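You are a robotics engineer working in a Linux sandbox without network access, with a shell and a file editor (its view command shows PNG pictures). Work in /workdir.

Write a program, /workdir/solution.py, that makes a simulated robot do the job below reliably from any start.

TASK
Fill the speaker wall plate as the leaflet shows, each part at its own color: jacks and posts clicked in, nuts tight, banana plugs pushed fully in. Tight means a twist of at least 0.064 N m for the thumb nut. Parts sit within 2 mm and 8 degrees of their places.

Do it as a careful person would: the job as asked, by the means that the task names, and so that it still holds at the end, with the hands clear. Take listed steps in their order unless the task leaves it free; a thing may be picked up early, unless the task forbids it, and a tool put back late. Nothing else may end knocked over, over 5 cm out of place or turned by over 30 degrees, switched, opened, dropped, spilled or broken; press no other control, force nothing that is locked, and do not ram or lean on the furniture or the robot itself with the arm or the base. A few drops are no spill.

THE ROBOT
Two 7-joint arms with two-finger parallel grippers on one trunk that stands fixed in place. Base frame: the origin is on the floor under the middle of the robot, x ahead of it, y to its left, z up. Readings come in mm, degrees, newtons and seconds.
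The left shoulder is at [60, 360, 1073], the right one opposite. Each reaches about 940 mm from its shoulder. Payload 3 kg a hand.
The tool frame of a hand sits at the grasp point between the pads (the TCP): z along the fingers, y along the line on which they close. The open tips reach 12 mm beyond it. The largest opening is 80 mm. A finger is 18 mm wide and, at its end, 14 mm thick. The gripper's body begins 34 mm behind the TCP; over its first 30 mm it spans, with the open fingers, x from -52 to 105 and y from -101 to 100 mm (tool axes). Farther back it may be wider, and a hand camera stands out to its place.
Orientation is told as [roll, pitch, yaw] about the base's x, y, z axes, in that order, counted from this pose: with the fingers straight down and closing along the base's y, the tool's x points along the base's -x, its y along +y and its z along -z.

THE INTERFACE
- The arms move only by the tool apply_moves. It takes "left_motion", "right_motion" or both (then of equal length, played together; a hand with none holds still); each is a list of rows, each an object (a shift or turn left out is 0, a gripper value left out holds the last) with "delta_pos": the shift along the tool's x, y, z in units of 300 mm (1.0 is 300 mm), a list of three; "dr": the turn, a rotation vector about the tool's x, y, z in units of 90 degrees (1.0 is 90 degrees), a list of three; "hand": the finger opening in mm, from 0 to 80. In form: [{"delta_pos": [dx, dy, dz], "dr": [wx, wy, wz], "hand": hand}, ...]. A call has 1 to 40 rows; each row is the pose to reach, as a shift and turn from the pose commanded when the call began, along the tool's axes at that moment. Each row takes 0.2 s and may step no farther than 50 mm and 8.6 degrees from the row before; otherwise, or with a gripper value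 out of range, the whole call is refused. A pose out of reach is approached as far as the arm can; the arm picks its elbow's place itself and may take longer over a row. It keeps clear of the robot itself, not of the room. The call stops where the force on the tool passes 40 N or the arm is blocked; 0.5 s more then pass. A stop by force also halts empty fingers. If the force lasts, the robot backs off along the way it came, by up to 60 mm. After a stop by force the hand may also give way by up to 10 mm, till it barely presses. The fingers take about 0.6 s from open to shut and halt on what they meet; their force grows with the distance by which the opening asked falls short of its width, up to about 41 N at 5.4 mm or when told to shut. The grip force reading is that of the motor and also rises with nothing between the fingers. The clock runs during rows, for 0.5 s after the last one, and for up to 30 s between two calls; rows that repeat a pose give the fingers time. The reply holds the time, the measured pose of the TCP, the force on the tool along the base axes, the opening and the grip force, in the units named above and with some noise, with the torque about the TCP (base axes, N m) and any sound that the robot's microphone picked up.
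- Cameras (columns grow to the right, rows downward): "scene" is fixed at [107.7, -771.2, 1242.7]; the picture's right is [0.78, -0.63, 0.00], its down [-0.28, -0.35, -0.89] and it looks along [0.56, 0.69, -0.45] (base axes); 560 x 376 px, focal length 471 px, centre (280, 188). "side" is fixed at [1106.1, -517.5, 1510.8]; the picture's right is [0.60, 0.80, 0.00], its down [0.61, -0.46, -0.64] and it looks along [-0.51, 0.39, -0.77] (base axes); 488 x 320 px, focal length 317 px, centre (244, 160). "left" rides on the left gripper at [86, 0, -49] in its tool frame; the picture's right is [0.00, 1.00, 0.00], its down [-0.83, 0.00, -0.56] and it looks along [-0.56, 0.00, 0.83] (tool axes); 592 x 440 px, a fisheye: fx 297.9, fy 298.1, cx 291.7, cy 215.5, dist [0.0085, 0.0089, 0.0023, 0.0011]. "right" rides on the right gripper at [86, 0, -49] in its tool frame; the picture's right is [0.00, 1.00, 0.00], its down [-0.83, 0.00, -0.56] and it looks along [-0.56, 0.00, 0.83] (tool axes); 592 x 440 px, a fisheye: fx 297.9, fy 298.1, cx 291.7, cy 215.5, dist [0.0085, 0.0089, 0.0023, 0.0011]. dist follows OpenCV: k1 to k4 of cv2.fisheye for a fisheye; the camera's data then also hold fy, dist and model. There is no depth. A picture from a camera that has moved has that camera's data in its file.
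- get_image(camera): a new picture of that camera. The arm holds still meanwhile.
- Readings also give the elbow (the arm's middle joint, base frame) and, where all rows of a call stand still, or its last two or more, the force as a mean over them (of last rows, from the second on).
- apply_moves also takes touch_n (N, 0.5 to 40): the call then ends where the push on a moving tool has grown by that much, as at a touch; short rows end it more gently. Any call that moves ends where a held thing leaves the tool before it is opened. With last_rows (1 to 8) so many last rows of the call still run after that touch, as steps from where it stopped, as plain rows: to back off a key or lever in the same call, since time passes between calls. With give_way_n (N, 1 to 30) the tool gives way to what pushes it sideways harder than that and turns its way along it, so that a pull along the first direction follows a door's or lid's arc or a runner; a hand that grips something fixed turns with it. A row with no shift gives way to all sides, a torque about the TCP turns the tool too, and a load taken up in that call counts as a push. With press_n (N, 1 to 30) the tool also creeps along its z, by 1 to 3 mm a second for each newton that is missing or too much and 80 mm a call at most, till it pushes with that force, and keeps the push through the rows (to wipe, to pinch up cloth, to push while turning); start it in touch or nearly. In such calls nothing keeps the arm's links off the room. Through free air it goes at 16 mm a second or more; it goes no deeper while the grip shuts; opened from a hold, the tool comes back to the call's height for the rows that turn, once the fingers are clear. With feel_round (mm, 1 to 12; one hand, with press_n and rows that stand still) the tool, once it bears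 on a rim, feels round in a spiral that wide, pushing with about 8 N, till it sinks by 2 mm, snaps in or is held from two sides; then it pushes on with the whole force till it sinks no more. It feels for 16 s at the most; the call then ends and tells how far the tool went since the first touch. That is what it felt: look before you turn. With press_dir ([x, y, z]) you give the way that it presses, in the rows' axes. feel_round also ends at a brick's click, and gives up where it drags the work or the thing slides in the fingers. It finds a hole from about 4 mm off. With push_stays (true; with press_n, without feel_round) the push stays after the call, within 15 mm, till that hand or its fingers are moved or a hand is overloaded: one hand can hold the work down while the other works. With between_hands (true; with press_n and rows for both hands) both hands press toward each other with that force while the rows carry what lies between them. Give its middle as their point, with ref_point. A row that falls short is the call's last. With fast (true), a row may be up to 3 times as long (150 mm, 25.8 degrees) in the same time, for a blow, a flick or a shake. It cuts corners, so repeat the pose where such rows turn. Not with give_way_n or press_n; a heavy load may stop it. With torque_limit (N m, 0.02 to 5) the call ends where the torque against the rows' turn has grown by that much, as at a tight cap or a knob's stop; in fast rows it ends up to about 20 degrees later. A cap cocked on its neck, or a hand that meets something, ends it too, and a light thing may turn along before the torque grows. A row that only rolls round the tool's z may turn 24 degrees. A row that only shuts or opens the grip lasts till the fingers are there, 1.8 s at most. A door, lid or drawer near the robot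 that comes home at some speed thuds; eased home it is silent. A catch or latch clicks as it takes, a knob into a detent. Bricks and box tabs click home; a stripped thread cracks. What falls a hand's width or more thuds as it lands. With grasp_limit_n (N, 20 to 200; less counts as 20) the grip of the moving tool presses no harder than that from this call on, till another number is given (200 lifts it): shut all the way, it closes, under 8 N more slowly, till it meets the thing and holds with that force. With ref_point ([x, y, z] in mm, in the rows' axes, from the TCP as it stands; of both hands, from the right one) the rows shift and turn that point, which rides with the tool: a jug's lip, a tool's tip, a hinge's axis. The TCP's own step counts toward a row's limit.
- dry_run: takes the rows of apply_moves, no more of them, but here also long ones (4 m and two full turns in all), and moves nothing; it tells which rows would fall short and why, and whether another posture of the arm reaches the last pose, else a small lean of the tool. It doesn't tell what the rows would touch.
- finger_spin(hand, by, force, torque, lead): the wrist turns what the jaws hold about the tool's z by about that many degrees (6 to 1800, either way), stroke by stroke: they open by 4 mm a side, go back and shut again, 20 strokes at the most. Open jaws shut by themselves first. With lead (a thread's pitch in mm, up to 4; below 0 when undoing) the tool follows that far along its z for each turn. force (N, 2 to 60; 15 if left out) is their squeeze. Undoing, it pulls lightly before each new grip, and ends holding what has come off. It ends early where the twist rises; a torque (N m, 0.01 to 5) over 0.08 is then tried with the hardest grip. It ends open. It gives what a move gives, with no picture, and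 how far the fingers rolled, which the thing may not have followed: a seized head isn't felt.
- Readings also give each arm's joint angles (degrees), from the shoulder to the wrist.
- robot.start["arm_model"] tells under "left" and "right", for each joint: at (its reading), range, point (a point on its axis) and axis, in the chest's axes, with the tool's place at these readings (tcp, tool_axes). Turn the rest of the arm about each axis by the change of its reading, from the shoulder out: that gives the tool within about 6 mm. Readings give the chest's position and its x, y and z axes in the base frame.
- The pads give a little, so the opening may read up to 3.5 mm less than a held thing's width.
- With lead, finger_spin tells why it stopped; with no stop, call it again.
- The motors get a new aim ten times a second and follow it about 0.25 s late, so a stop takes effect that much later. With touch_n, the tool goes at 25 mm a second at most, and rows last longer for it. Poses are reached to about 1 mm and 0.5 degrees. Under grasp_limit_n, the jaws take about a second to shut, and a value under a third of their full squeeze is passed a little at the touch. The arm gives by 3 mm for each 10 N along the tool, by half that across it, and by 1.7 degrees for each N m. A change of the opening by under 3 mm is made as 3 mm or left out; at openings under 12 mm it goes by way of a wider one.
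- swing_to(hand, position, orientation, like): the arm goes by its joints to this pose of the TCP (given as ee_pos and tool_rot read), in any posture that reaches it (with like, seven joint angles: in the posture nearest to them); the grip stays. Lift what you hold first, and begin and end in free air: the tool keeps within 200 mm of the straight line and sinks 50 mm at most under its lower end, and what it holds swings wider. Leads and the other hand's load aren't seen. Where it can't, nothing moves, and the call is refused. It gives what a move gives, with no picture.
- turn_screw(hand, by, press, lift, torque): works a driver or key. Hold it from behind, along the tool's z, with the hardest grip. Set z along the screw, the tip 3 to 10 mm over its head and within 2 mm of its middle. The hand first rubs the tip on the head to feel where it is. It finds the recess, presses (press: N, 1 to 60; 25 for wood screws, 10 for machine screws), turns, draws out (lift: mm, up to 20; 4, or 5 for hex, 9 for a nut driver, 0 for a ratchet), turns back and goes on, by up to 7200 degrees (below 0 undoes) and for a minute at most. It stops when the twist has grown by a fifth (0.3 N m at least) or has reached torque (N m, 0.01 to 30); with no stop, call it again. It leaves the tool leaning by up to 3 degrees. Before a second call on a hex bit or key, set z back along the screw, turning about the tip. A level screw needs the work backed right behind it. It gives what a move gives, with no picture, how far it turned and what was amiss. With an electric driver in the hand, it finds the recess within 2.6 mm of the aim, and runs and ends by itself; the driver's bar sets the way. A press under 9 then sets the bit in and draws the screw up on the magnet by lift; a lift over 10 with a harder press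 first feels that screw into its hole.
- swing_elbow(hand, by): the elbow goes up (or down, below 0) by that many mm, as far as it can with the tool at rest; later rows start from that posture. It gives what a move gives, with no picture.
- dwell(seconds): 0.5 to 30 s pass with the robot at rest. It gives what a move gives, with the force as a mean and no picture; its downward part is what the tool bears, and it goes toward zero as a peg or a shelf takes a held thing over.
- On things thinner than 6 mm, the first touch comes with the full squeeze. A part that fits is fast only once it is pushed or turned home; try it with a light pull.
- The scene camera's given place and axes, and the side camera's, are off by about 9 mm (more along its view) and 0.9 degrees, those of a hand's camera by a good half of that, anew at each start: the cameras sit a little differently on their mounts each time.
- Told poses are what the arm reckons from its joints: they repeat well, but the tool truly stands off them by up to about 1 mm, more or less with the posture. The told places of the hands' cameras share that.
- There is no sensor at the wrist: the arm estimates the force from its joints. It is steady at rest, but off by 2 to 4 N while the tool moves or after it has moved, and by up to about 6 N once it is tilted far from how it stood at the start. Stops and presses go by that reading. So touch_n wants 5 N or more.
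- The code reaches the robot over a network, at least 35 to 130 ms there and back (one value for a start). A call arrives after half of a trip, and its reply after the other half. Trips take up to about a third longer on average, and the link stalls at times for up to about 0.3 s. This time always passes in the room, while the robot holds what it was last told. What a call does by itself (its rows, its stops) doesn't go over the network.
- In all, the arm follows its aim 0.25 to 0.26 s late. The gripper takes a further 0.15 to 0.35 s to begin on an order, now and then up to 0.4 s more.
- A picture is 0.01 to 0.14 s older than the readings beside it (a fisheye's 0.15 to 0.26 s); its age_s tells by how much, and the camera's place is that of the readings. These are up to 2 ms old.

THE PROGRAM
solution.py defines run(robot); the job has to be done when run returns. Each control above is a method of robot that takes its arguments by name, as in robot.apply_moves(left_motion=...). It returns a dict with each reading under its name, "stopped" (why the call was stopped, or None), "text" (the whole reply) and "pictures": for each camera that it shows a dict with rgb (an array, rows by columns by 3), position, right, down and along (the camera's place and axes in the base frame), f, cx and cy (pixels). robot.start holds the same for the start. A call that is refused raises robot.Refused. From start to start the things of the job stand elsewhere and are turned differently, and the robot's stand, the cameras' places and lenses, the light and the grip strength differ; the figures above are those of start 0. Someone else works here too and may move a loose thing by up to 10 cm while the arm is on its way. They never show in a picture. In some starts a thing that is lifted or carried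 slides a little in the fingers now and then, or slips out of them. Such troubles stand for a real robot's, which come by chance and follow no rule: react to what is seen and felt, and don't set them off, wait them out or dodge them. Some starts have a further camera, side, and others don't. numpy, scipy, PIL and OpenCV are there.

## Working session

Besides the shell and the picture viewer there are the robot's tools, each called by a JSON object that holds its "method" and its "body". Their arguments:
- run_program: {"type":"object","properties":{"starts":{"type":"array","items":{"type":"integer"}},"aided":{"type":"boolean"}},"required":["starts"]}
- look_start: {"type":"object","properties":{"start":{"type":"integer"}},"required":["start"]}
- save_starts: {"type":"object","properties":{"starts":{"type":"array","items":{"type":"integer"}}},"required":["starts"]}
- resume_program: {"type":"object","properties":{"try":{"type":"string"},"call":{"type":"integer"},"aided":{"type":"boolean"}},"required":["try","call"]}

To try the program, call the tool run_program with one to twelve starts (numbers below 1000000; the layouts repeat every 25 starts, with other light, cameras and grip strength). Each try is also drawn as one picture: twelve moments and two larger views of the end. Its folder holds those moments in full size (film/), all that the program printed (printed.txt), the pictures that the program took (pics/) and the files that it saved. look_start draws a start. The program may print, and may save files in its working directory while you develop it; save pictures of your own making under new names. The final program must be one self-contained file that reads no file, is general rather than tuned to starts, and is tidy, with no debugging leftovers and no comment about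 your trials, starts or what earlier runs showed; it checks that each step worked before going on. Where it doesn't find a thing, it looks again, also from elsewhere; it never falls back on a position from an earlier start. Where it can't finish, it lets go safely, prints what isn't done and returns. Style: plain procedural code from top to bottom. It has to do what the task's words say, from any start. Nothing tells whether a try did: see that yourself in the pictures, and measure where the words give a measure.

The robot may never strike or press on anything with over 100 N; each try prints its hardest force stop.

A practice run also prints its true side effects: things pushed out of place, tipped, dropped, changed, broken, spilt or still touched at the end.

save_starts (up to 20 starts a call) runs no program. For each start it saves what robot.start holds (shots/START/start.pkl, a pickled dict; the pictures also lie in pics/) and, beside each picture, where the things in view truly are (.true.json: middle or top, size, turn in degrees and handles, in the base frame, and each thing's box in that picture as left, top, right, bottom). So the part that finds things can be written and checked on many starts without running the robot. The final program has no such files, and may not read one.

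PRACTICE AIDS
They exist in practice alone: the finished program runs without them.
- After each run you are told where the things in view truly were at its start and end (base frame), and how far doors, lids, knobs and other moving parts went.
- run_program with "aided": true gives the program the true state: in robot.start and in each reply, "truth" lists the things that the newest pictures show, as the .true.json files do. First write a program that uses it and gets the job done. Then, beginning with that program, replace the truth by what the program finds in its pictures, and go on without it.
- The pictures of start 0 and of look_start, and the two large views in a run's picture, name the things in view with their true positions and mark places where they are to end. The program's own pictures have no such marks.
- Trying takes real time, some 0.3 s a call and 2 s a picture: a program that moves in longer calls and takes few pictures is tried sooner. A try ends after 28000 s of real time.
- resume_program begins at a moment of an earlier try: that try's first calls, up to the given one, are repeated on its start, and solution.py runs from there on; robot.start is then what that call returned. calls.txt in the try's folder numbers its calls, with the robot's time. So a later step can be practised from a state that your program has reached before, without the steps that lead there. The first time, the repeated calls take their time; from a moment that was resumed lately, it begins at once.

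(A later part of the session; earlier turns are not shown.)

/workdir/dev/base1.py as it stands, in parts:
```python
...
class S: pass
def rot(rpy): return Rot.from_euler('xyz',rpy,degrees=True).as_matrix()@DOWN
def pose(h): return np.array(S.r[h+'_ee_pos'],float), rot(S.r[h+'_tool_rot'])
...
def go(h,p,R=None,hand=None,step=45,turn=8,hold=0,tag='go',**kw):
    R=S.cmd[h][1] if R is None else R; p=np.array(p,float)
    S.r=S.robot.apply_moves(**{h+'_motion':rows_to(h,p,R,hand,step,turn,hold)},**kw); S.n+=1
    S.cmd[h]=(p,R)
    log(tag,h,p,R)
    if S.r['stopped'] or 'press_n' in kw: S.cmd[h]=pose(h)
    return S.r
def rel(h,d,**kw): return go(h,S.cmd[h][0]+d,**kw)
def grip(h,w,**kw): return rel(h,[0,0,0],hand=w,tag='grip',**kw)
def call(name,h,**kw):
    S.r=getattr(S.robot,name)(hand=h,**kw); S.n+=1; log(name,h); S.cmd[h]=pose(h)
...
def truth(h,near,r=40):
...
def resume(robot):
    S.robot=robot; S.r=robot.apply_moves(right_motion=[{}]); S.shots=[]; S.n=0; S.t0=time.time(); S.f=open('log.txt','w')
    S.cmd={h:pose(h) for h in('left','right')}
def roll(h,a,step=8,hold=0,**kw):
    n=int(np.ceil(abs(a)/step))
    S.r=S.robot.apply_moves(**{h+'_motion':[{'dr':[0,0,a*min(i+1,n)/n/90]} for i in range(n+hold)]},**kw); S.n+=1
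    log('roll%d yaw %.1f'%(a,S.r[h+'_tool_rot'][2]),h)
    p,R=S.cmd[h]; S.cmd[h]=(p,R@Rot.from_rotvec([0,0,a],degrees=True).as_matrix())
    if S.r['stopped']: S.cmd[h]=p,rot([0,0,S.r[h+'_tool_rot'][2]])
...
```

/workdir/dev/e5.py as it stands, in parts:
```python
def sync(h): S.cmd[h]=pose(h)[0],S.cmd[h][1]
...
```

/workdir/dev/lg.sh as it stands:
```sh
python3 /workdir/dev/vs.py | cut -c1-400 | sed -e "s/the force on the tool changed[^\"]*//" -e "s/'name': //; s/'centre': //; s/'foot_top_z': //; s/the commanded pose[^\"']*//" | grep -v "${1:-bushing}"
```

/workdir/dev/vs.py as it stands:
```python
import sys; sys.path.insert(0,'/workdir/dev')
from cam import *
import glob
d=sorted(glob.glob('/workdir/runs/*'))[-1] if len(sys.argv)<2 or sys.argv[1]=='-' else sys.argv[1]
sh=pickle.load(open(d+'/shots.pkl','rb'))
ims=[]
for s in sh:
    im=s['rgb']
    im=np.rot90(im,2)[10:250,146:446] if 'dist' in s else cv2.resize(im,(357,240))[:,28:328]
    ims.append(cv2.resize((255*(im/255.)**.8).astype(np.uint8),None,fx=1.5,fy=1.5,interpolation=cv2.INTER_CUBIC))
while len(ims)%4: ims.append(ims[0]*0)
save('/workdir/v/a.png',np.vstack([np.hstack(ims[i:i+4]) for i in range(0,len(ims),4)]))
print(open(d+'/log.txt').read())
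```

```bash
cd /workdir; bash dev/lg.sh
```

```text
   meanT [-0.256, 0.129, -0.02] sd [0.011, 0.011, 0.0] F [ 1.2  1.1 -0.9] yaw [0.0, 0.0, 140.2]
   T {'thumb nut', [710.0, -242.0, 813.0], 'yaw': -166.0, 'tilt': 0, [804.0, 821.0]}
   T {'binding post', [710.0, -242.0, 794.0], 'yaw': -90.0, 'tilt': 0, [771.0, 816.0]}
2 roll3 yaw 137.1 r [ 709.4 -242.   819.4]  F [-0.1, -0.3, -0.8] Tz 0.1 o 17.4 17.9 t 121.5 rt 28 
   meanT [-0.079, -0.048, 0.096] sd [0.009, 0.012, 0.005] F [-0.1 -0.1 -0.8] yaw [0.0, 0.0, 137.1]
   T {'thumb nut', [710.0, -242.0, 813.0], 'yaw': -169.0, 'tilt': 0, [804.0, 821.0]}
   T {'binding post', [710.0, -242.0, 794.0], 'yaw': -90.0, 'tilt': 0, [771.0, 816.0]}
4 roll3 yaw 134.0 r [ 709.4 -242.   819.4]  F [0.1, 0.7, 0.2] Tz 0.06 o 17.4 18.6 t 135.0 rt 54 
   meanT [-0.106, 0.033, 0.058] sd [0.013, 0.01, 0.004] F [0.1 0.5 0.2] yaw [0.0, 0.0, 134.0]
   T {'thumb nut', [710.0, -242.0, 813.0], 'yaw': -172.0, 'tilt': 0, [804.0, 821.0]}
   T {'binding post', [710.0, -242.0, 794.0], 'yaw': -90.0, 'tilt': 0, [771.0, 816.0]}
6 roll3 yaw 131.4 r [ 709.4 -242.   819.4]  F [1.7, 2.2, -1.4] Tz 0.05 o 17.4 18.5 t 148.5 rt 80 
   meanT [-0.076, -0.028, 0.047] sd [0.011, 0.012, 0.006] F [ 1.8  2.3 -1.3] yaw [-0.1, 0.0, 131.3]
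   T {'thumb nut', [710.0, -242.0, 813.0], 'yaw': -175.0, 'tilt': 0, [804.0, 821.0]}
   T {'binding post', [710.0, -242.0, 794.0], 'yaw': -90.0, 'tilt': 0, [771.0, 816.0]}
8 roll3 yaw 128.2 r [ 709.4 -242.   819.4]  F [2.9, 0.4, -0.2] Tz 0.07 o 17.4 18.3 t 162.1 rt 103 
   meanT [0.082, 0.078, 0.063] sd [0.012, 0.012, 0.005] F [ 2.9  0.6 -0.3] yaw [-0.2, 0.0, 128.2]
   T {'thumb nut', [710.0, -242.0, 813.0], 'yaw': -178.0, 'tilt': 0, [804.0, 821.0]}
   T {'binding post', [710.0, -242.0, 794.0], 'yaw': -90.0, 'tilt': 0, [771.0, 816.0]}
10 roll3 yaw 125.0 r [ 709.5 -241.9  819.4]  F [2.8, 1.1, -0.2] Tz 0.1 o 17.4 18.3 t 175.6 rt 129 
   meanT [-0.032, 0.038, 0.103] sd [0.012, 0.011, 0.004] F [ 2.7  1.4 -0.1] yaw [-0.1, -0.3, 125.0]
   T {'thumb nut', [710.0, -242.0, 813.0], 'yaw': 179.0, 'tilt': 0, [804.0, 821.0]}
   T {'binding post', [710.0, -242.0, 794.0], 'yaw': -90.0, 'tilt': 0, [771.0, 816.0]}
12 roll3 yaw 122.1 r [ 709.5 -241.9  819.4]  F [1.6, 2.3, -0.3] Tz 0.1 o 17.4 17.6 t 189.1 rt 155 
   meanT [0.033, -0.126, 0.082] sd [0.012, 0.012, 0.004] F [ 1.8  2.2 -0.3] yaw [0.0, -0.1, 122.1]
   T {'thumb nut', [710.0, -242.0, 813.0], 'yaw': 177.0, 'tilt': 0, [804.0, 821.0]}
   T {'binding post', [710.0, -242.0, 794.0], 'yaw': -90.0, 'tilt': 0, [771.0, 816.0]}
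14 roll3 yaw 119.0 r [ 709.5 -241.9  819.4]  F [0.8, 2.4, -0.3] Tz 0.1 o 17.4 18.3 t 202.7 rt 182 
   meanT [-0.127, -0.137, 0.091] sd [0.007, 0.015, 0.006] F [ 1.   2.3 -0.2] yaw [-0.3, -0.2, 119.0]
   T {'thumb nut', [710.0, -242.0, 813.0], 'yaw': 174.0, 'tilt': 0, [804.0, 821.0]}
   T {'binding post', [710.0, -242.0, 794.0], 'yaw': -90.0, 'tilt': 0, [771.0, 816.0]}
16 roll3 yaw 116.2 r [ 709.5 -241.9  819.4]  F [2.7, 1.8, 0.8] Tz -0.04 o 17.2 18.0 t 216.2 rt 208 
   meanT [-0.072, -0.061, -0.058] sd [0.011, 0.01, 0.008] F [3.  2.2 0.9] yaw [-0.2, 0.0, 116.2]
   T {'thumb nut', [710.0, -242.0, 813.0], 'yaw': 171.0, 'tilt': 0, [804.0, 821.0]}
   T {'binding post', [710.0, -242.0, 794.0], 'yaw': -90.0, 'tilt': 0, [771.0, 816.0]}
18 roll3 yaw 113.0 r [ 709.6 -241.8  819.4]  F [1.1, 3.7, -1.0] Tz -0.07 o 17.2 18.0 t 229.8 rt 233 
   meanT [-0.212, -0.152, -0.082] sd [0.013, 0.011, 0.004] F [ 1.2  3.8 -1. ] yaw [0.0, -0.1, 113.0]
   T {'thumb nut', [710.0, -242.0, 813.0], 'yaw': 170.0, 'tilt': 0, [804.0, 821.0]}
   T {'binding post', [710.0, -242.0, 794.0], 'yaw': -90.0, 'tilt': 0, [771.0, 816.0]}
20 roll3 yaw 109.9 r [ 709.6 -241.7  819.6]  F [2.4, 3.4, 0.3] Tz -0.02 o 17.2 17.6 t 243.3 rt 258 
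   meanT [-0.089, -0.039, -0.021] sd [0.012, 0.012, 0.003] F [2.5 3.6 0.3] yaw [-0.3, -0.1, 109.9]
   T {'thumb nut', [710.0, -242.0, 813.0], 'yaw': 167.0, 'tilt': 0, [804.0, 821.0]}
   T {'binding post', [710.0, -242.0, 794.0], 'yaw': -90.0, 'tilt': 0, [771.0, 816.0]}
22 roll3 yaw 107.3 r [ 709.6 -241.7  819.6]  F [3.0, 3.2, 0.0] Tz -0.09 o 17.2 17.1 t 256.8 rt 283 
   meanT [-0.125, -0.05, -0.093] sd [0.018, 0.016, 0.005] F [2.7 3.1 0.2] yaw [0.0, -0.2, 107.3]
   T {'thumb nut', [710.0, -242.0, 813.0], 'yaw': 166.0, 'tilt': 0, [804.0, 821.0]}
   T {'binding post', [710.0, -242.0, 794.0], 'yaw': -90.0, 'tilt': 0, [771.0, 816.0]}
24 roll3 yaw 104.3 r [ 709.6 -241.8  819.6]  F [3.6, 2.1, -0.4] Tz -0.03 o 17.2 17.7 t 270.4 rt 308 
   meanT [-0.173, 0.067, -0.035] sd [0.009, 0.012, 0.005] F [ 3.5  2.1 -0.2] yaw [-0.1, -0.3, 104.3]
   T {'thumb nut', [710.0, -242.0, 813.0], 'yaw': 163.0, 'tilt': 0, [804.0, 821.0]}
   T {'binding post', [710.0, -242.0, 794.0], 'yaw': -90.0, 'tilt': 0, [771.0, 816.0]}
26 roll3 yaw 101.1 r [ 709.7 -241.7  819.6]  F [4.3, 4.3, -0.4] Tz -0.12 o 17.2 17.2 t 283.9 rt 331 
   meanT [-0.281, 0.044, -0.123] sd [0.013, 0.011, 0.005] F [ 3.9  4.4 -0.3] yaw [0.0, -0.1, 101.1]
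   T {'thumb nut', [710.0, -242.0, 813.0], 'yaw': 161.0, 'tilt': 0, [804.0, 821.0]}
   T {'binding post', [710.0, -242.0, 794.0], 'yaw': -90.0, 'tilt': 0, [771.0, 816.0]}
28 roll3 yaw 98.1 r [ 709.7 -241.8  819.6]  F [3.4, 3.6, -0.1] Tz -0.11 o 17.2 17.3 t 297.4 rt 354 
   meanT [-0.138, 0.079, -0.116] sd [0.01, 0.011, 0.005] F [ 3.5  3.6 -0.2] yaw [-0.1, -0.1, 98.1]
   T {'thumb nut', [710.0, -242.0, 813.0], 'yaw': 158.0, 'tilt': 0, [804.0, 821.0]}
   T {'binding post', [710.0, -242.0, 794.0], 'yaw': -90.0, 'tilt': 0, [771.0, 816.0]}
30 roll3 yaw 95.2 r [ 709.7 -241.8  819.6]  F [3.1, 3.0, 0.6] Tz -0.18 o 17.2 17.4 t 310.9 rt 376 
   meanT [-0.158, 0.008, -0.18] sd [0.01, 0.011, 0.0] F [3.2 3.  0.6] yaw [-0.2, -0.1, 95.2]
   T {'thumb nut', [710.0, -242.0, 813.0], 'yaw': 155.0, 'tilt': 0, [804.0, 821.0]}
   T {'binding post', [710.0, -242.0, 794.0], 'yaw': -90.0, 'tilt': 0, [771.0, 816.0]}
32 roll3 yaw 91.9 r [ 709.5 -242.9  819.6]  F [-0.4, -0.1, 0.0] Tz -0.14 o 17.2 17.2 t 324.5 rt 401 ['heard: pop']
   meanT [-0.06, -0.072, -0.139] sd [0.011, 0.01, 0.003] F [-0.3 -0.1 -0.1] yaw [0.2, -0.4, 92.0]
   T {'thumb nut', [709.0, -243.0, 813.0], 'yaw': 151.0, 'tilt': 0, [804.0, 821.0]}
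   T {'binding post', [709.0, -243.0, 794.0], 'yaw': -91.0, 'tilt': 0, [771.0, 816.0]}
clock: 339.6
left_ee_pos: [399.7, 350.1, 999.7]
left_tool_rot: [0.0, 0.0, 0.1]
left_contact_force: [-0.8, 0.3, 2.2]
left_mean force: [-0.87, 0.27, 2.22]
left_torque: [-0.18, 0.01, 0.02]
left_opening: 80.0
left_grasp_force: 0.0
left_joint angles: [3.3, -32.2, -1.7, 161.2, -1.1, 51.0, 2.6]
left_elbow: [-38.0, 368.0, 1384.1]
right_ee_pos: [709.6, -242.7, 819.6]
right_tool_rot: [0.2, -0.4, 92.0]
right_contact_force: [-0.2, 0.2, -0.3]
right_mean force: [-0.23, 0.03, -0.1]
right_torque: [-0.09, -0.07, -0.14]
right_opening: 17.2
right_grasp_force: 17.8
right_joint angles: [-8.7, 41.1, 20.7, 100.6, -19.6, 42.1, -69.9]
right_elbow: [326.8, -371.0, 1260.0]
chest position: [0.1, -0.1, 1073.1]
chest axes: [[1.0, 0.0, 0.0], [0.0, 1.0, 0.0], [0.0, 0.0, 1.0]]
```

```bash
cd /workdir; cat > dev/e10.py <<'EOF'
def run(robot):
    resume(robot)
    L,R='left','right'; D=rot([0,0,0])
    H=np.array([686+24,-190-52.3,784.5])
    def resnap():
        grip(R,27); go(R,H+[0,0,35.5],D); grip(R,0,grasp_limit_n=200); go(R,H+[0,0,20],D,step=2,touch_n=20,tag='snap'); sync(R); truth(R,H); grip(R,27); go(R,H+[0,0,35.5],D)
    grip(R,27); go(R,H+[0,0,35.5],D)
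    # twist, holding the flange
    go(R,H+[0,0,23],D,hold=1); grip(R,0,grasp_limit_n=20)
    for k in range(8):
        roll(R,4,hold=1); p='pop' in S.r['text']
        if p or k%2: truth(R,H)
        if p: break
    if p: resnap()
    else: grip(R,27); go(R,H+[0,0,35.5],D)
    for d in([0,.5,0],[.5,0,0]):
        grip(R,0,grasp_limit_n=20)
        for k in range(10):
            rel(R,d,hold=1); p='pop' in S.r['text']
            if p: break
        truth(R,H)
        if p: resnap()
        else: grip(R,27); go(R,H+[0,0,35.5],D)
    go(R,H+[0,0,23],D,hold=1); grip(R,0,grasp_limit_n=200)
    for k in range(10):
        rel(R,[0,0,1],hold=1); p='pop' in S.r['text']
        if p: break
    truth(R,H)
EOF
cat dev/base1.py dev/e10.py > solution.py
```

```text
(no output)
```

{"method": "resume_program", "body": {"try": "010_start22", "call": 44, "aided": true}}

```text
start 22: the program crashed; ended at 95 s after 31 calls; force stops 0; side effects: spknut is still touched; picture: runs/013_start22/film.png
truly, at the start (base frame, mm): insulating bushing middle [567.0, -68.0, 747.0], turned -163.0 degrees; banana plug middle [710.0, -463.0, 767.0], turned -90.0 degrees; insulating bushing middle [564.0, 4.0, 747.0], turned 175.0 degrees; banana plug middle [710.0, -371.0, 767.0], turned -90.0 degrees; insulating bushing middle [508.0, 40.0, 747.0], turned 159.0 degrees; banana plug middle [710.0, -509.0, 767.0], turned -90.0 degrees; insulating bushing middle [816.0, 40.0, 747.0], turned -178.0 degrees; banana plug middle [710.0, -417.0, 767.0], turned -90.0 degrees; binding post middle [675.0, 37.0, 762.0], turned -90.0 degrees; thumb nut middle [512.0, -320.0, 748.0], turned 2.0 degrees; binding post middle [675.0, 129.0, 762.0], turned -90.0 degrees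; thumb nut middle [594.0, -532.0, 748.0], turned -78.0 degrees; binding post middle [715.0, -21.0, 749.0], turned -123.0 degrees; thumb nut middle [516.0, -240.0, 748.0], turned -178.0 degrees; binding post middle [675.0, 83.0, 762.0], turned -90.0 degrees; thumb nut middle [558.0, -376.0, 748.0], turned 110.0 degrees
truly, at the end (base frame, mm): insulating bushing middle [710.0, -242.0, 786.0], turned -150.0 degrees; banana plug middle [710.0, -463.0, 767.0], turned -90.0 degrees; insulating bushing middle [564.0, 4.0, 747.0], turned 175.0 degrees; banana plug middle [710.0, -371.0, 767.0], turned -90.0 degrees; insulating bushing middle [508.0, 40.0, 747.0], turned 159.0 degrees; banana plug middle [710.0, -509.0, 767.0], turned -90.0 degrees; insulating bushing middle [816.0, 40.0, 747.0], turned -178.0 degrees; banana plug middle [710.0, -417.0, 767.0], turned -90.0 degrees; binding post middle [675.0, 37.0, 762.0], turned -90.0 degrees; thumb nut middle [512.0, -320.0, 748.0], turned 2.0 degrees; binding post middle [675.0, 129.0, 762.0], turned -90.0 degrees; thumb nut middle [594.0, -532.0, 748.0], turned -78.0 degrees; binding post middle [715.0, -21.0, 749.0], turned -123.0 degrees; thumb nut middle [711.0, -242.0, 815.0], turned 149.0 degrees; binding post middle [710.0, -242.0, 795.0], turned -90.0 degrees; thumb nut middle [558.0, -376.0, 748.0], turned 110.0 degrees
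Traceback (most recent call last):
  File "solution.py", line 103, in run
    if p: resnap()
          ~~~~~~^^
  File "solution.py", line 87, in resnap
    grip(R,27); go(R,H+[0,0,35.5],D); grip(R,0,grasp_limit_n=200); go(R,H+[0,0,20],D,step=2,touch_n=20,tag='snap'); sync(R); truth(R,H); grip(R,27); go(R,H+[0,0,35.5],D)
                                                                                                                    ^^^^
NameError: name 'sync' is not defined
```

```bash
cd /workdir; bash dev/lg.sh
```

```text
1 grip r [ 708.5 -242.3  820.3] err [0.1 0.  0.1] [0. 0. 0.] F [0.8, 0.8, -1.0] Tz -0.02 o 27.1 0.0 t 70.1 rt 2 
2 go r [ 709.9 -242.   820. ] err [-0.1  0.3  0. ] [-0.1  0.2 -0.1] F [0.1, -0.1, -0.8] Tz -0.05 o 27.1 0.1 t 70.8 rt 2 
3 go r [ 709.8 -241.9  807.3] err [-0.2  0.4 -0.2] [-0.1  0.2 -0.1] F [0.6, -1.1, -0.6] Tz -0.03 o 27.1 0.1 t 71.8 rt 3 
4 grip r [ 709.8 -242.2  807.2] err [-0.2  0.1 -0.3] [-0.1  0.2 -0.1] F [1.4, -1.2, -1.0] Tz -0.02 o 17.2 18.8 t 73.1 rt 5 
5 roll4 yaw -3.8 r [ 709.8 -242.2  807.2]  F [0.1, -0.1, -1.0] Tz 0.12 o 17.2 19.0 t 74.1 rt 7 
6 roll4 yaw -7.6 r [ 709.8 -242.2  807.2]  F [-0.7, -0.3, -0.3] Tz 0.04 o 17.4 19.0 t 75.0 rt 9 
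   T {'thumb nut', [710.0, -242.0, 814.0], 'yaw': 174.0, 'tilt': 0, [805.0, 822.0]}
   T {'binding post', [710.0, -242.0, 794.0], 'yaw': -90.0, 'tilt': 0, [771.0, 816.0]}
8 roll4 yaw -11.9 r [ 709.8 -242.2  807.2]  F [1.4, 0.4, 0.6] Tz 0.01 o 17.4 19.6 t 76.0 rt 13 
9 roll4 yaw -15.6 r [ 709.8 -242.2  807.2]  F [1.7, 1.0, 0.6] Tz -0.06 o 17.4 19.5 t 76.9 rt 15 
   T {'thumb nut', [710.0, -242.0, 814.0], 'yaw': 166.0, 'tilt': 0, [805.0, 822.0]}
   T {'binding post', [710.0, -242.0, 794.0], 'yaw': -90.0, 'tilt': 0, [771.0, 816.0]}
11 roll4 yaw -19.7 r [ 709.8 -242.2  807.2]  F [1.2, 2.2, -0.1] Tz 0.1 o 17.4 18.9 t 78.0 rt 19 
12 roll4 yaw -23.8 r [ 709.8 -242.2  807.2]  F [0.9, 0.3, 0.5] Tz 0.07 o 17.4 18.9 t 78.9 rt 21 
   T {'thumb nut', [710.0, -242.0, 814.0], 'yaw': 158.0, 'tilt': 0, [805.0, 822.0]}
   T {'binding post', [710.0, -242.0, 794.0], 'yaw': -90.0, 'tilt': 0, [771.0, 816.0]}
14 roll4 yaw -27.8 r [ 709.9 -242.2  807.2]  F [0.4, 0.4, -0.5] Tz -0.07 o 17.2 18.8 t 79.9 rt 25 
15 roll4 yaw -32.1 r [ 709.9 -242.2  807.2]  F [0.2, 0.6, -0.4] Tz 0.12 o 17.2 18.6 t 80.8 rt 28 
   T {'thumb nut', [710.0, -242.0, 814.0], 'yaw': 150.0, 'tilt': 0, [805.0, 822.0]}
   T {'binding post', [710.0, -242.0, 794.0], 'yaw': -90.0, 'tilt': 0, [771.0, 816.0]}
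17 grip r [ 709.9 -242.2  807.2] err [-0.1  0.1 -0.3] [ 0.1  0.1 -0.1] F [0.2, 0.6, -0.4] Tz 0.06 o 27.3 0.1 t 82.0 rt 31 
18 go r [ 710.3 -243.1  820.3] err [ 0.3 -0.8  0.3] [ 0.1 -0.1  0.2] F [0.9, -1.9, -0.6] Tz -0.03 o 27.3 0.0 t 83.6 rt 33 
19 grip r [ 710.1 -242.1  820. ] err [0.1 0.2 0. ] [ 0.  -0.1  0.2] F [1.1, -0.3, -1.0] Tz 0.04 o 17.2 18.6 t 84.9 rt 36 
20 go r [ 710.1 -242.1  820. ] err [ 0.1 -0.3  0. ] [ 0.1 -0.2  0.2] F [1.1, -0.1, -0.8] Tz 0.02 o 17.0 18.8 t 85.9 rt 39 
21 go r [ 710.  -242.1  820. ] err [ 0.  -0.8  0. ] [-0.1 -0.2  0.1] F [1.7, -3.0, -0.9] Tz 0.02 o 17.0 18.3 t 86.8 rt 41 
22 go r [ 710.  -242.1  820. ] err [ 0.  -1.3  0. ] [-0.1 -0.2  0.1] F [1.9, -3.0, -0.8] Tz 0.02 o 17.0 18.6 t 87.8 rt 43 
23 go r [ 710.1 -242.1  820. ] err [ 0.1 -1.8  0. ] [-0.1 -0.1  0.1] F [0.3, -4.5, -0.3] Tz 0.02 o 17.0 18.4 t 88.7 rt 45 
24 go r [ 710.1 -242.1  820. ] err [ 0.1 -2.3  0. ] [-0.1 -0.1  0.1] F [0.0, -4.4, -0.3] Tz 0.02 o 17.0 18.7 t 89.7 rt 48 
25 go r [ 710.  -240.5  820. ] err [ 0.  -1.2  0. ] [-0.3 -0.1  0.1] F [1.7, -2.9, -0.9] Tz -0.05 o 17.0 18.9 t 90.6 rt 50 ['heard: pop']
   T {'thumb nut', [710.0, -240.0, 814.0], 'yaw': 149.0, 'tilt': 0, [805.0, 822.0]}
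   T {'binding post', [710.0, -241.0, 794.0], 'yaw': -90.0, 'tilt': 1, [771.0, 816.0]}
27 grip r [ 709.7 -238.9  820.1] err [-0.3  0.4  0.1] [-0.2 -0.2  0.1] F [0.5, 0.9, -0.1] Tz -0.01 o 27.1 0.1 t 91.6 rt 54 ['heard: snap']
28 go r [ 710.1 -242.4  820. ] err [ 0.1 -0.1  0. ] [-0.2 -0.2  0.1] F [0.6, 0.2, -0.5] Tz 0.01 o 27.1 0.0 t 92.3 rt 55 
29 grip r [ 710.1 -242.5  819.9] err [ 0.1 -0.2 -0.1] [-0.2 -0.2  0.1] F [0.3, 0.5, -0.8] Tz 0.05 o 16.8 39.2 t 93.5 rt 57 ['heard: pop']
30 snap r [ 711.  -242.   820.9] err [ 1.   0.3 16.4] [-0.2 -0.2  0.1] F [0.0, -0.4, 3.6] Tz 0.01 o 16.8 38.7 t 95.4 rt 64 ["stopped in row 7 (right hand): "]
```

```bash
cd /workdir; cat >> dev/base1.py <<'EOF'
def sync(h): S.cmd[h]=pose(h)[0],S.cmd[h][1]
EOF
cat > dev/e11.py <<'EOF'
def run(robot):
    resume(robot)
    L,R='left','right'; D=rot([0,0,0])
    H=np.array([686+24,-190-52.2,784.5])
    grip(R,27); go(R,H+[0,0,35.5],D)
    for k in range(8):
        call('finger_spin',R,by=240,force=10,torque=.08,lead=1.0); truth(R,H)
        if 'pop' in S.r['text'] or S.r['stopped'] or 'twist' in S.r['text']: break
    print(S.r['text'][-300:],file=S.f,flush=True)
EOF
cat dev/base1.py dev/e11.py > solution.py
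```

```text
(no output)
```

{"method": "resume_program", "body": {"try": "010_start22", "call": 44, "aided": true}}

```text
start 22: the program ran to its end; ended at 93 s after 7 calls; force stops 0; side effects: spknut is still touched; picture: runs/014_start22/film.png
truly, at the start (base frame, mm): insulating bushing middle [567.0, -68.0, 747.0], turned -163.0 degrees; banana plug middle [710.0, -463.0, 767.0], turned -90.0 degrees; insulating bushing middle [564.0, 4.0, 747.0], turned 175.0 degrees; banana plug middle [710.0, -371.0, 767.0], turned -90.0 degrees; insulating bushing middle [508.0, 40.0, 747.0], turned 159.0 degrees; banana plug middle [710.0, -509.0, 767.0], turned -90.0 degrees; insulating bushing middle [816.0, 40.0, 747.0], turned -178.0 degrees; banana plug middle [710.0, -417.0, 767.0], turned -90.0 degrees; binding post middle [675.0, 37.0, 762.0], turned -90.0 degrees; thumb nut middle [512.0, -320.0, 748.0], turned 2.0 degrees; binding post middle [675.0, 129.0, 762.0], turned -90.0 degrees; thumb nut middle [594.0, -532.0, 748.0], turned -78.0 degrees; binding post middle [715.0, -21.0, 749.0], turned -123.0 degrees; thumb nut middle [516.0, -240.0, 748.0], turned -178.0 degrees; binding post middle [675.0, 83.0, 762.0], turned -90.0 degrees; thumb nut middle [558.0, -376.0, 748.0], turned 110.0 degrees
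truly, at the end (base frame, mm): insulating bushing middle [710.0, -242.0, 786.0], turned -150.0 degrees; banana plug middle [710.0, -463.0, 767.0], turned -90.0 degrees; insulating bushing middle [564.0, 4.0, 747.0], turned 175.0 degrees; banana plug middle [710.0, -371.0, 767.0], turned -90.0 degrees; insulating bushing middle [508.0, 40.0, 747.0], turned 159.0 degrees; banana plug middle [710.0, -509.0, 767.0], turned -90.0 degrees; insulating bushing middle [816.0, 40.0, 747.0], turned -178.0 degrees; banana plug middle [710.0, -417.0, 767.0], turned -90.0 degrees; binding post middle [675.0, 37.0, 762.0], turned -90.0 degrees; thumb nut middle [512.0, -320.0, 748.0], turned 2.0 degrees; binding post middle [675.0, 129.0, 762.0], turned -90.0 degrees; thumb nut middle [594.0, -532.0, 748.0], turned -78.0 degrees; binding post middle [715.0, -21.0, 749.0], turned -123.0 degrees; thumb nut middle [710.0, -242.0, 813.0], turned -70.0 degrees; binding post middle [710.0, -242.0, 794.0], turned -92.0 degrees; thumb nut middle [558.0, -376.0, 748.0], turned 110.0 degrees
```

```bash
cd /workdir; bash dev/lg.sh
```

```text
1 grip r [ 708.5 -242.3  820.3] err [0.1 0.  0.1] [0. 0. 0.] F [0.8, 0.8, -1.0] Tz -0.02 o 27.1 0.0 t 70.1 rt 2 
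2 go r [ 709.9 -242.   820. ] err [-0.1  0.2  0. ] [-0.1  0.2 -0.1] F [0.1, -0.1, -0.8] Tz -0.05 o 27.1 0.1 t 70.8 rt 2 
3 finger_spin r [ 709.9 -242.2  819.6]  F [0.0, 0.2, -0.5] Tz 0.04 o 28.1 0.1 t 88.7 rt 37 ['fingers rolled: 240.0', 'strokes: 3']
   T {'thumb nut', [710.0, -242.0, 813.0], 'yaw': -58.0, 'tilt': 0, [805.0, 822.0]}
   T {'binding post', [710.0, -242.0, 794.0], 'yaw': -90.0, 'tilt': 0, [771.0, 816.0]}
5 finger_spin r [ 709.8 -241.8  819.5]  F [0.4, 0.0, -1.4] Tz 0.04 o 17.0 19.3 t 92.5 rt 47 ['heard: pop', 'fingers rolled: 11.0', 'strokes: 1', 'stopped: it has come off its thread and is still held']
   T {'thumb nut', [710.0, -242.0, 813.0], 'yaw': -70.0, 'tilt': 1, [804.0, 822.0]}
   T {'binding post', [710.0, -242.0, 794.0], 'yaw': -92.0, 'tilt': 1, [771.0, 816.0]}
ght_joint angles: [18.5, 39.2, -8.9, 101.3, 8.8, 40.1, 76.0]
right_elbow: [312.9, -288.9, 1266.8]
chest position: [0.1, 0.0, 1073.1]
chest axes: [[1.0, 0.0, 0.0], [0.0, 1.0, -0.0001], [0.0, 0.0001, 1.0]]
heard: pop
fingers rolled: 11.0
strokes: 1
stopped: it has come off its thread and is still held
```

```bash
cd /workdir; cat > dev/e12.py <<'EOF'
def run(robot):
    resume(robot)
    L,R='left','right'; D=rot([0,0,0])
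    H=np.array([686+24,-190-52.2,784.5])
    def resnap():
        grip(R,27); go(R,H+[0,0,56],D); grip(R,0,grasp_limit_n=20); truth(R,H)
        for f in (12,18,26):
            go(R,H+[0,0,35],D,step=2,touch_n=f,tag='snap'); ok='snap' in S.r['text']; truth(R,H)
            if ok: break
        go(R,H+[0,0,56],D); grip(R,27); go(R,H+[0,0,35.5],D)
    grip(R,27); go(R,H+[0,0,35.5],D)
    grip(R,0,grasp_limit_n=20); rel(R,[0,0,-5],hold=2)
    for k in range(14):
        rel(R,[0,.5,0],hold=1); p='pop' in S.r['text']
        if p: break
    truth(R,H)
    resnap()
    grip(R,0,grasp_limit_n=20); roll(R,30); grip(R,27); go(R,H+[0,0,35.5],D);  grip(R,0,grasp_limit_n=20)
    for k in range(12):
        rel(R,[0,0,1],hold=1); p='pop' in S.r['text']
        if p: break
    truth(R,H)
    go(R,H+[0,0,35.5],D)
    resnap()
    grip(R,0,grasp_limit_n=20)
    for k in range(14):
        rel(R,[.5,0,0],hold=1); p='pop' in S.r['text']
        if p: break
    truth(R,H)
    resnap()
EOF
cat dev/base1.py dev/e12.py > solution.py
```

```text
(no output)
```

{"method": "resume_program", "body": {"try": "010_start22", "call": 44, "aided": true}}

```text
start 22: the program ran to its end; ended at 142 s after 76 calls; force stops 0; side effects: none; picture: runs/015_start22/film.png
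truly, at the start (base frame, mm): insulating bushing middle [567.0, -68.0, 747.0], turned -163.0 degrees; banana plug middle [710.0, -463.0, 767.0], turned -90.0 degrees; insulating bushing middle [564.0, 4.0, 747.0], turned 175.0 degrees; banana plug middle [710.0, -371.0, 767.0], turned -90.0 degrees; insulating bushing middle [508.0, 40.0, 747.0], turned 159.0 degrees; banana plug middle [710.0, -509.0, 767.0], turned -90.0 degrees; insulating bushing middle [816.0, 40.0, 747.0], turned -178.0 degrees; banana plug middle [710.0, -417.0, 767.0], turned -90.0 degrees; binding post middle [675.0, 37.0, 762.0], turned -90.0 degrees; thumb nut middle [512.0, -320.0, 748.0], turned 2.0 degrees; binding post middle [675.0, 129.0, 762.0], turned -90.0 degrees; thumb nut middle [594.0, -532.0, 748.0], turned -78.0 degrees; binding post middle [715.0, -21.0, 749.0], turned -123.0 degrees; thumb nut middle [516.0, -240.0, 748.0], turned -178.0 degrees; binding post middle [675.0, 83.0, 762.0], turned -90.0 degrees; thumb nut middle [558.0, -376.0, 748.0], turned 110.0 degrees
truly, at the end (base frame, mm): insulating bushing middle [709.0, -242.0, 786.0], turned -151.0 degrees; banana plug middle [710.0, -463.0, 767.0], turned -90.0 degrees; insulating bushing middle [564.0, 4.0, 747.0], turned 175.0 degrees; banana plug middle [710.0, -371.0, 767.0], turned -90.0 degrees; insulating bushing middle [508.0, 40.0, 747.0], turned 159.0 degrees; banana plug middle [710.0, -509.0, 767.0], turned -90.0 degrees; insulating bushing middle [816.0, 40.0, 747.0], turned -178.0 degrees; banana plug middle [710.0, -417.0, 767.0], turned -90.0 degrees; binding post middle [675.0, 37.0, 762.0], turned -90.0 degrees; thumb nut middle [512.0, -320.0, 748.0], turned 2.0 degrees; binding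 post middle [675.0, 129.0, 762.0], turned -90.0 degrees; thumb nut middle [594.0, -532.0, 748.0], turned -78.0 degrees; binding post middle [715.0, -21.0, 749.0], turned -123.0 degrees; thumb nut middle [710.0, -242.0, 814.0], turned 150.0 degrees; binding post middle [710.0, -242.0, 793.0], turned -120.0 degrees; thumb nut middle [558.0, -376.0, 748.0], turned 110.0 degrees
```

```bash
cd /workdir; bash dev/lg.sh | cut -c1-200
```

```text
1 grip r [ 708.5 -242.3  820.3] err [0.1 0.  0.1] [0. 0. 0.] F [0.8, 0.8, -1.0] Tz -0.02 o 27.1 0.0 t 70.1 rt 1 
2 go r [ 709.9 -242.   820. ] err [-0.1  0.2  0. ] [-0.1  0.2 -0.1] F [0.1, -0.1, -0.8] Tz -0.05 o 27.1 0.1 t 70.8 rt 2 
3 grip r [ 710.  -242.4  820.1] err [ 0.  -0.2  0.1] [-0.1  0.2 -0.1] F [0.3, -0.8, -0.5] Tz -0.05 o 17.0 18.8 t 72.2 rt 4 
4 go r [ 710.  -242.4  820.1] err [ 0.  -0.2  5.1] [-0.1  0.2 -0.1] F [-3.9, -1.9, 9.1] Tz -0.04 o 17.0 18.7 t 73.3 rt 7 
5 go r [ 710.1 -242.4  820.1] err [ 0.1 -0.7  5.1] [-0.2  0.3 -0.1] F [-6.6, -3.1, 10.7] Tz -0.04 o 17.0 18.7 t 74.3 rt 9 
6 go r [ 710.1 -242.4  820.1] err [ 0.1 -1.2  5.1] [-0.1  0.2 -0.2] F [-5.9, -3.1, 9.7] Tz -0.05 o 17.0 18.8 t 75.2 rt 12 
7 go r [ 710.1 -242.4  820.1] err [ 0.1 -1.7  5.1] [-0.2  0.2 -0.2] F [-3.7, -3.9, 9.2] Tz -0.04 o 17.0 18.3 t 76.1 rt 14 
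8 go r [ 710.2 -242.4  820.1] err [ 0.2 -2.2  5.1] [-0.2  0.2 -0.2] F [-5.4, -5.1, 9.8] Tz -0.04 o 17.0 18.2 t 77.1 rt 18 
9 go r [ 710.2 -242.3  820.1] err [ 0.2 -2.6  5.1] [-0.2  0.2 -0.2] F [-5.2, -5.6, 10.0] Tz -0.05 o 17.0 18.3 t 78.1 rt 21 
10 go r [ 710.7 -240.6  819.9] err [ 0.7 -1.4  4.9] [-0.3  0.2 -0.2] F [-2.5, -3.9, 9.8] Tz -0.03 o 17.0 17.9 t 79.0 rt 24 ['heard: pop']
   T {'thumb nut', [711.0, -240.0, 813.0], 'yaw': -179.0, 'tilt': 0, [805.0, 822.0]}
   T {'binding post', [711.0, -241.0, 793.0], 'yaw': -90.0, 'tilt': 0, [771.0, 816.0]}
12 grip r [ 710.7 -241.   819.9] err [ 0.7 -1.8  4.9] [-0.1  0.2 -0.1] F [0.7, 0.3, -0.4] Tz -0.08 o 27.1 0.1 t 80.7 rt 29 ['heard: snap']
13 go r [ 710.3 -242.1  840.1] err [ 0.3  0.1 -0.4] [-0.1  0.  -0.1] F [1.4, -0.1, 0.0] Tz 0.07 o 27.1 0.0 t 81.4 rt 30 
14 grip r [ 710.3 -242.1  840.2] err [ 0.3  0.1 -0.3] [-0.1  0.  -0.1] F [0.4, 0.2, 0.4] Tz 0.06 o 0.8 0.1 t 83.2 rt 32 
   T {'thumb nut', [711.0, -241.0, 814.0], 'yaw': -179.0, 'tilt': 0, [805.0, 822.0]}
   T {'binding post', [711.0, -241.0, 794.0], 'yaw': -90.0, 'tilt': 0, [771.0, 816.0]}
16 snap r [ 710.3 -242.4  834.4] err [ 0.3 -0.2 14.9] [-0.1  0.  -0.1] F [1.0, 0.2, 0.0] Tz 0.09 o 0.8 0.3 t 85.3 rt 36 ["stopped in row 8 (right hand): "]
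   T {'thumb nut', [711.0, -241.0, 814.0], 'yaw': -179.0, 'tilt': 0, [805.0, 822.0]}
   T {'binding post', [711.0, -241.0, 794.0], 'yaw': -90.0, 'tilt': 0, [771.0, 816.0]}
18 snap r [ 710.3 -242.3  834.4] err [ 0.3 -0.1 14.9] [-0.1  0.  -0.1] F [0.1, 0.1, -0.1] Tz 0.16 o 0.8 0.1 t 87.2 rt 41 ["stopped in row 6 (right hand): "]
   T {'thumb nut', [711.0, -241.0, 814.0], 'yaw': -179.0, 'tilt': 0, [805.0, 822.0]}
   T {'binding post', [711.0, -241.0, 794.0], 'yaw': -90.0, 'tilt': 0, [771.0, 816.0]}
20 snap r [ 710.4 -242.5  834.4] err [ 0.4 -0.3 14.9] [-0.1 -0.4 -0.1] F [0.3, -0.4, 2.5] Tz 0.09 o 0.8 0.1 t 89.6 rt 47 ["stopped in row 8 (right hand): "]
   T {'thumb nut', [711.0, -241.0, 814.0], 'yaw': -179.0, 'tilt': 0, [805.0, 822.0]}
   T {'binding post', [711.0, -241.0, 794.0], 'yaw': -90.0, 'tilt': 0, [771.0, 816.0]}
22 go r [ 709.7 -241.8  839.5] err [-0.3  0.4 -1. ] [0.3 0.5 0.3] F [-0.1, 0.7, -1.2] Tz 0.04 o 0.8 0.1 t 90.4 rt 50 
23 grip r [ 709.6 -241.8  839.7] err [-0.4  0.4 -0.8] [0.3 0.4 0.3] F [0.1, 0.6, -0.8] Tz 0.04 o 26.9 0.0 t 91.7 rt 51 
24 go r [ 709.3 -242.1  820. ] err [-0.7  0.1  0. ] [0.3 0.4 0.3] F [0.4, 0.9, -1.3] Tz 0.05 o 26.9 0.0 t 92.5 rt 52 
25 grip r [ 708.6 -242.4  819.7] err [-1.4 -0.2 -0.3] [0.3 0.4 0.3] F [-0.1, 0.1, -0.5] Tz 0.06 o 17.2 19.7 t 93.8 rt 55 ['heard: pop']
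26 roll30 yaw -29.8 r [ 708.8 -242.4  819.7]  F [0.2, -0.4, -0.9] Tz -0.05 o 17.2 19.1 t 95.2 rt 58 
27 grip r [ 708.7 -242.3  819.8] err [-1.3 -0.1 -0.2] [0.3 0.4 0.2] F [0.5, -0.4, -0.3] Tz -0.05 o 27.3 0.0 t 96.1 rt 59 ['heard: snap']
28 go r [ 709.4 -242.9  819.1] err [-0.6 -0.7 -0.9] [0.3 0.4 0.4] F [-0.2, 1.7, -0.6] Tz 0.0 o 27.3 0.0 t 97.4 rt 60 
29 grip r [ 708.9 -243.   819.2] err [-1.1 -0.8 -0.8] [0.2 0.5 0.3] F [-1.2, -1.3, 1.0] Tz -0.02 o 17.2 18.3 t 98.8 rt 62 
30 go r [ 708.9 -243.   819.2] err [-1.1 -0.8 -1.8] [0.2 0.5 0.3] F [-0.9, -1.4, 0.5] Tz -0.02 o 17.2 18.0 t 99.7 rt 65 
31 go r [ 709.1 -242.   821.5] err [-0.9  0.2 -0.5] [0.2 0.4 0.3] F [-1.2, -1.2, 0.3] Tz -0.01 o 17.2 18.4 t 100.7 rt 67 
32 go r [ 709.2 -242.6  822.6] err [-0.8 -0.4 -0.4] [0.3 0.4 0.3] F [-0.6, 0.0, -1.6] Tz 0.01 o 17.2 18.3 t 101.6 rt 68 
33 go r [ 709.1 -242.6  823.7] err [-0.9 -0.4 -0.3] [0.3 0.4 0.3] F [-0.6, 0.1, -0.9] Tz 0.02 o 17.2 18.2 t 102.5 rt 70 
34 go r [ 709.2 -242.4  824.7] err [-0.8 -0.2 -0.3] [0.3 0.4 0.3] F [0.3, 1.0, -1.3] Tz 0.0 o 17.2 17.9 t 103.5 rt 71 
35 go r [ 709.2 -242.5  825.6] err [-0.8 -0.3 -0.4] [0.3 0.4 0.3] F [-0.2, 1.1, -1.0] Tz -0.01 o 17.2 18.1 t 104.4 rt 73 
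36 go r [ 708.9 -242.4  826.7] err [-1.1 -0.2 -0.3] [0.3 0.4 0.3] F [0.2, 1.7, -1.2] Tz 0.03 o 17.2 18.3 t 105.4 rt 75 
37 go r [ 709.2 -242.7  827.8] err [-0.8 -0.5 -0.2] [0.3 0.4 0.3] F [-0.1, 0.7, -1.2] Tz 0.04 o 17.2 18.1 t 106.3 rt 76 
38 go r [ 709.2 -242.8  828.6] err [-0.8 -0.6 -0.4] [0.3 0.4 0.3] F [-0.4, 1.1, -1.1] Tz 0.06 o 17.2 18.5 t 107.3 rt 78 
39 go r [ 709.2 -242.8  829.7] err [-0.8 -0.6 -0.3] [0.3 0.4 0.3] F [-0.8, 1.7, -0.3] Tz 0.06 o 17.2 17.9 t 108.2 rt 80 
40 go r [ 709.2 -242.7  830.7] err [-0.8 -0.5 -0.3] [0.3 0.4 0.3] F [-0.2, 1.7, -1.0] Tz 0.0 o 17.2 18.6 t 109.2 rt 82 
41 go r [ 709.3 -242.7  831.6] err [-0.7 -0.5 -0.4] [0.3 0.4 0.3] F [0.4, 0.5, -0.4] Tz 0.0 o 17.2 18.6 t 110.1 rt 83 
   T {'thumb nut', [710.0, -242.0, 826.0], 'yaw': 151.0, 'tilt': 0, [818.0, 835.0]}
   T {'binding post', [710.0, -243.0, 793.0], 'yaw': -120.0, 'tilt': 0, [771.0, 816.0]}
43 go r [ 709.  -242.9  819.2] err [-1.  -0.7 -0.8] [0.2 0.4 0.3] F [1.5, -1.7, 0.7] Tz -0.01 o 17.2 18.3 t 110.9 rt 88 
44 grip r [ 709.4 -242.2  819.3] err [-0.6  0.  -0.7] [0.2 0.5 0.3] F [1.9, 0.7, 0.8] Tz 0.01 o 27.3 0.0 t 112.0 rt 90 
45 go r [ 709.4 -242.3  839.5] err [-0.6 -0.1 -1. ] [0.2 0.5 0.3] F [0.3, -0.5, -1.0] Tz -0.06 o 27.3 0.0 t 112.8 rt 91 
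46 grip r [ 709.5 -242.4  840. ] err [-0.5 -0.2 -0.5] [0.2 0.4 0.2] F [0.1, -0.4, -1.2] Tz -0.04 o 0.8 0.1 t 114.7 rt 92 
   T {'thumb nut', [710.0, -243.0, 814.0], 'yaw': 151.0, 'tilt': 0, [805.0, 822.0]}
   T {'binding post', [710.0, -243.0, 793.0], 'yaw': -120.0, 'tilt': 0, [771.0, 816.0]}
48 snap r [ 709.3 -242.3  834.4] err [-0.7 -0.1 14.9] [0.2 0.4 0.2] F [1.0, -0.8, 0.5] Tz 0.06 o 0.8 0.1 t 116.8 rt 96 ["stopped in row 7 (right hand): "]
   T {'thumb nut', [710.0, -243.0, 814.0], 'yaw': 151.0, 'tilt': 0, [805.0, 822.0]}
   T {'binding post', [710.0, -243.0, 793.0], 'yaw': -120.0, 'tilt': 0, [771.0, 816.0]}
50 snap r [ 710.3 -242.   834.4] err [ 0.3  0.2 14.9] [0.1 0.1 0.2] F [1.3, -0.2, 1.4] Tz 0.05 o 0.8 0.1 t 118.7 rt 103 ["stopped in row 7 (right hand): "]
   T {'thumb nut', [710.0, -243.0, 814.0], 'yaw': 151.0, 'tilt': 0, [805.0, 822.0]}
   T {'binding post', [710.0, -243.0, 793.0], 'yaw': -120.0, 'tilt': 0, [771.0, 816.0]}
52 snap r [ 709.7 -242.4  834.5] err [-0.3 -0.2 15. ] [ 0.1 -0.2  0.2] F [1.1, -1.4, 3.7] Tz 0.06 o 1.1 0.6 t 121.1 rt 109 ["stopped in row 8 (right hand): "]
   T {'thumb nut', [710.0, -243.0, 814.0], 'yaw': 151.0, 'tilt': 0, [805.0, 822.0]}
   T {'binding post', [710.0, -243.0, 793.0], 'yaw': -120.0, 'tilt': 0, [771.0, 816.0]}
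54 go r [ 709.4 -242.5  838.9] err [-0.6 -0.3 -1.6] [ 0.1 -0.2 -0.3] F [0.2, -0.4, 0.1] Tz 0.06 o 0.0 30.6 t 121.9 rt 111 
55 grip r [ 709.5 -242.2  839.5] err [-0.5  0.  -1. ] [-0.4  0.  -0.3] F [-0.4, 1.4, -0.2] Tz 0.01 o 27.1 0.1 t 123.0 rt 112 
56 go r [ 709.4 -242.3  819. ] err [-0.6 -0.1 -1. ] [-0.4  0.1 -0.3] F [0.3, 0.3, 0.7] Tz 0.04 o 27.1 0.1 t 123.9 rt 114 
57 grip r [ 709.3 -242.8  819.1] err [-0.7 -0.6 -0.9] [-0.4  0.1 -0.3] F [-0.9, -1.1, 1.0] Tz 0.05 o 17.2 18.3 t 125.2 rt 116 
58 go r [ 709.3 -242.8  819.1] err [-1.2 -0.6 -0.9] [-0.4  0.1 -0.3] F [-0.8, -0.9, 0.9] Tz 0.04 o 17.2 18.8 t 126.2 rt 117 
59 go r [ 709.3 -242.8  819.1] err [-1.7 -0.6 -0.9] [-0.4  0.2 -0.3] F [-3.5, -0.3, 1.7] Tz 0.04 o 17.2 18.7 t 127.1 rt 119 
60 go r [ 709.3 -242.8  819.1] err [-2.2 -0.6 -0.9] [-0.4  0.2 -0.3] F [-3.6, -0.3, 1.5] Tz 0.04 o 17.2 18.9 t 128.1 rt 121 
61 go r [ 711.  -242.5  819. ] err [-1.  -0.3 -1. ] [ 0.   0.3 -0.2] F [-3.2, 1.0, -0.1] Tz 0.01 o 17.2 18.6 t 129.0 rt 123 ['heard: pop']
   T {'thumb nut', [712.0, -242.0, 814.0], 'yaw': 150.0, 'tilt': 1, [805.0, 822.0]}
   T {'binding post', [712.0, -242.0, 794.0], 'yaw': -120.0, 'tilt': 1, [771.0, 816.0]}
63 grip r [ 711.8 -242.4  819.1] err [-0.2 -0.2 -0.9] [ 0.   0.3 -0.2] F [0.4, 0.8, 0.1] Tz -0.02 o 27.3 0.1 t 130.2 rt 127 
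64 go r [ 710.2 -242.4  840.7] err [ 0.2 -0.2  0.2] [ 0.   0.2 -0.3] F [-0.4, -0.5, -0.3] Tz -0.01 o 27.3 0.1 t 131.1 rt 128 
65 grip r [ 710.  -242.   839.8] err [ 0.   0.2 -0.7] [ 0.   0.2 -0.3] F [-0.1, 0.7, -0.2] Tz 0.06 o 0.8 0.1 t 132.9 rt 129 
   T {'thumb nut', [711.0, -242.0, 814.0], 'yaw': 150.0, 'tilt': 0, [805.0, 822.0]}
   T {'binding post', [711.0, -242.0, 793.0], 'yaw': -121.0, 'tilt': 0, [771.0, 816.0]}
67 snap r [ 710.3 -241.9  834.3] err [ 0.3  0.3 14.8] [ 0.   0.3 -0.3] F [0.3, 0.1, 0.9] Tz 0.07 o 0.8 0.0 t 135.0 rt 134 ["stopped in row 8 (right hand): "]
   T {'thumb nut', [711.0, -242.0, 814.0], 'yaw': 150.0, 'tilt': 0, [805.0, 822.0]}
   T {'binding post', [711.0, -242.0, 793.0], 'yaw': -121.0, 'tilt': 0, [771.0, 816.0]}
69 snap r [ 710.5 -242.3  834.3] err [ 0.5 -0.1 14.8] [ 0.1 -0.1 -0.3] F [0.6, 0.7, 2.5] Tz 0.04 o 0.8 0.1 t 137.0 rt 140 ["stopped in row 7 (right hand): "]
   T {'thumb nut', [711.0, -242.0, 814.0], 'yaw': 150.0, 'tilt': 0, [805.0, 822.0]}
   T {'binding post', [711.0, -242.0, 793.0], 'yaw': -121.0, 'tilt': 0, [771.0, 816.0]}
71 snap r [ 710.8 -241.4  834.2] err [ 0.8  0.8 14.7] [-0.2 -0.3  0.2] F [0.6, -0.7, 3.7] Tz 0.07 o 0.8 0.1 t 139.5 rt 147 ["stopped in row 8 (right hand): "]
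   T {'thumb nut', [711.0, -242.0, 814.0], 'yaw': 150.0, 'tilt': 0, [805.0, 822.0]}
   T {'binding post', [711.0, -242.0, 793.0], 'yaw': -120.0, 'tilt': 0, [771.0, 816.0]}
73 go r [ 707.9 -242.5  839.4] err [-2.1 -0.3 -1.1] [-0.   0.1  0.2] F [1.6, 0.6, 0.2] Tz 0.09 o 0.8 0.1 t 140.3 rt 150 
74 grip r [ 708.  -242.5  839.5] err [-2.  -0.3 -1. ] [-0.   0.1  0.2] F [1.4, 0.6, 0.0] Tz 0.09 o 26.9 0.0 t 141.4 rt 151 
75 go r [ 707.8 -242.5  819.7] err [-2.2 -0.3 -0.3] [-0.   0.2  0.2] F [-0.2, 0.4, -0.3] Tz 0.06 o 26.9 0.0 t 142.3 rt 152 
```

```bash
cd /workdir; cat > dev/e13.py <<'EOF'
def run(robot):
    resume(robot)
    L,R='left','right'; D=rot([0,0,0])
    H=np.array([686+24,-190-52.2,784.5])
    grip(R,25); go(R,H+[0,0,35.5],D); roll(R,-60,step=24)
    def soft():
        p,_=pose(R); S.cmd[R]=(S.cmd[R][0],S.cmd[R][1]); return p
    for s in range(9):
        grip(R,0,grasp_limit_n=20)
        for k in range(4):
            p=soft()
            go(R,p,S.cmd[R][1]@Rot.from_rotvec([0,0,30],degrees=True).as_matrix(),tag='turn %d'%(s*120+k*30+30))
            if 'heard' in S.r['text']: truth(R,H)
            if 'pop' in S.r['text']: break
        pop='pop' in S.r['text']
        grip(R,25); truth(R,H)
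        if pop: break
        go(R,np.r_[H[:2],pose(R)[0][2]],rot([0,0,60]),turn=8.5)
EOF
cat dev/base1.py dev/e13.py > solution.py
```

```text
(no output)
```

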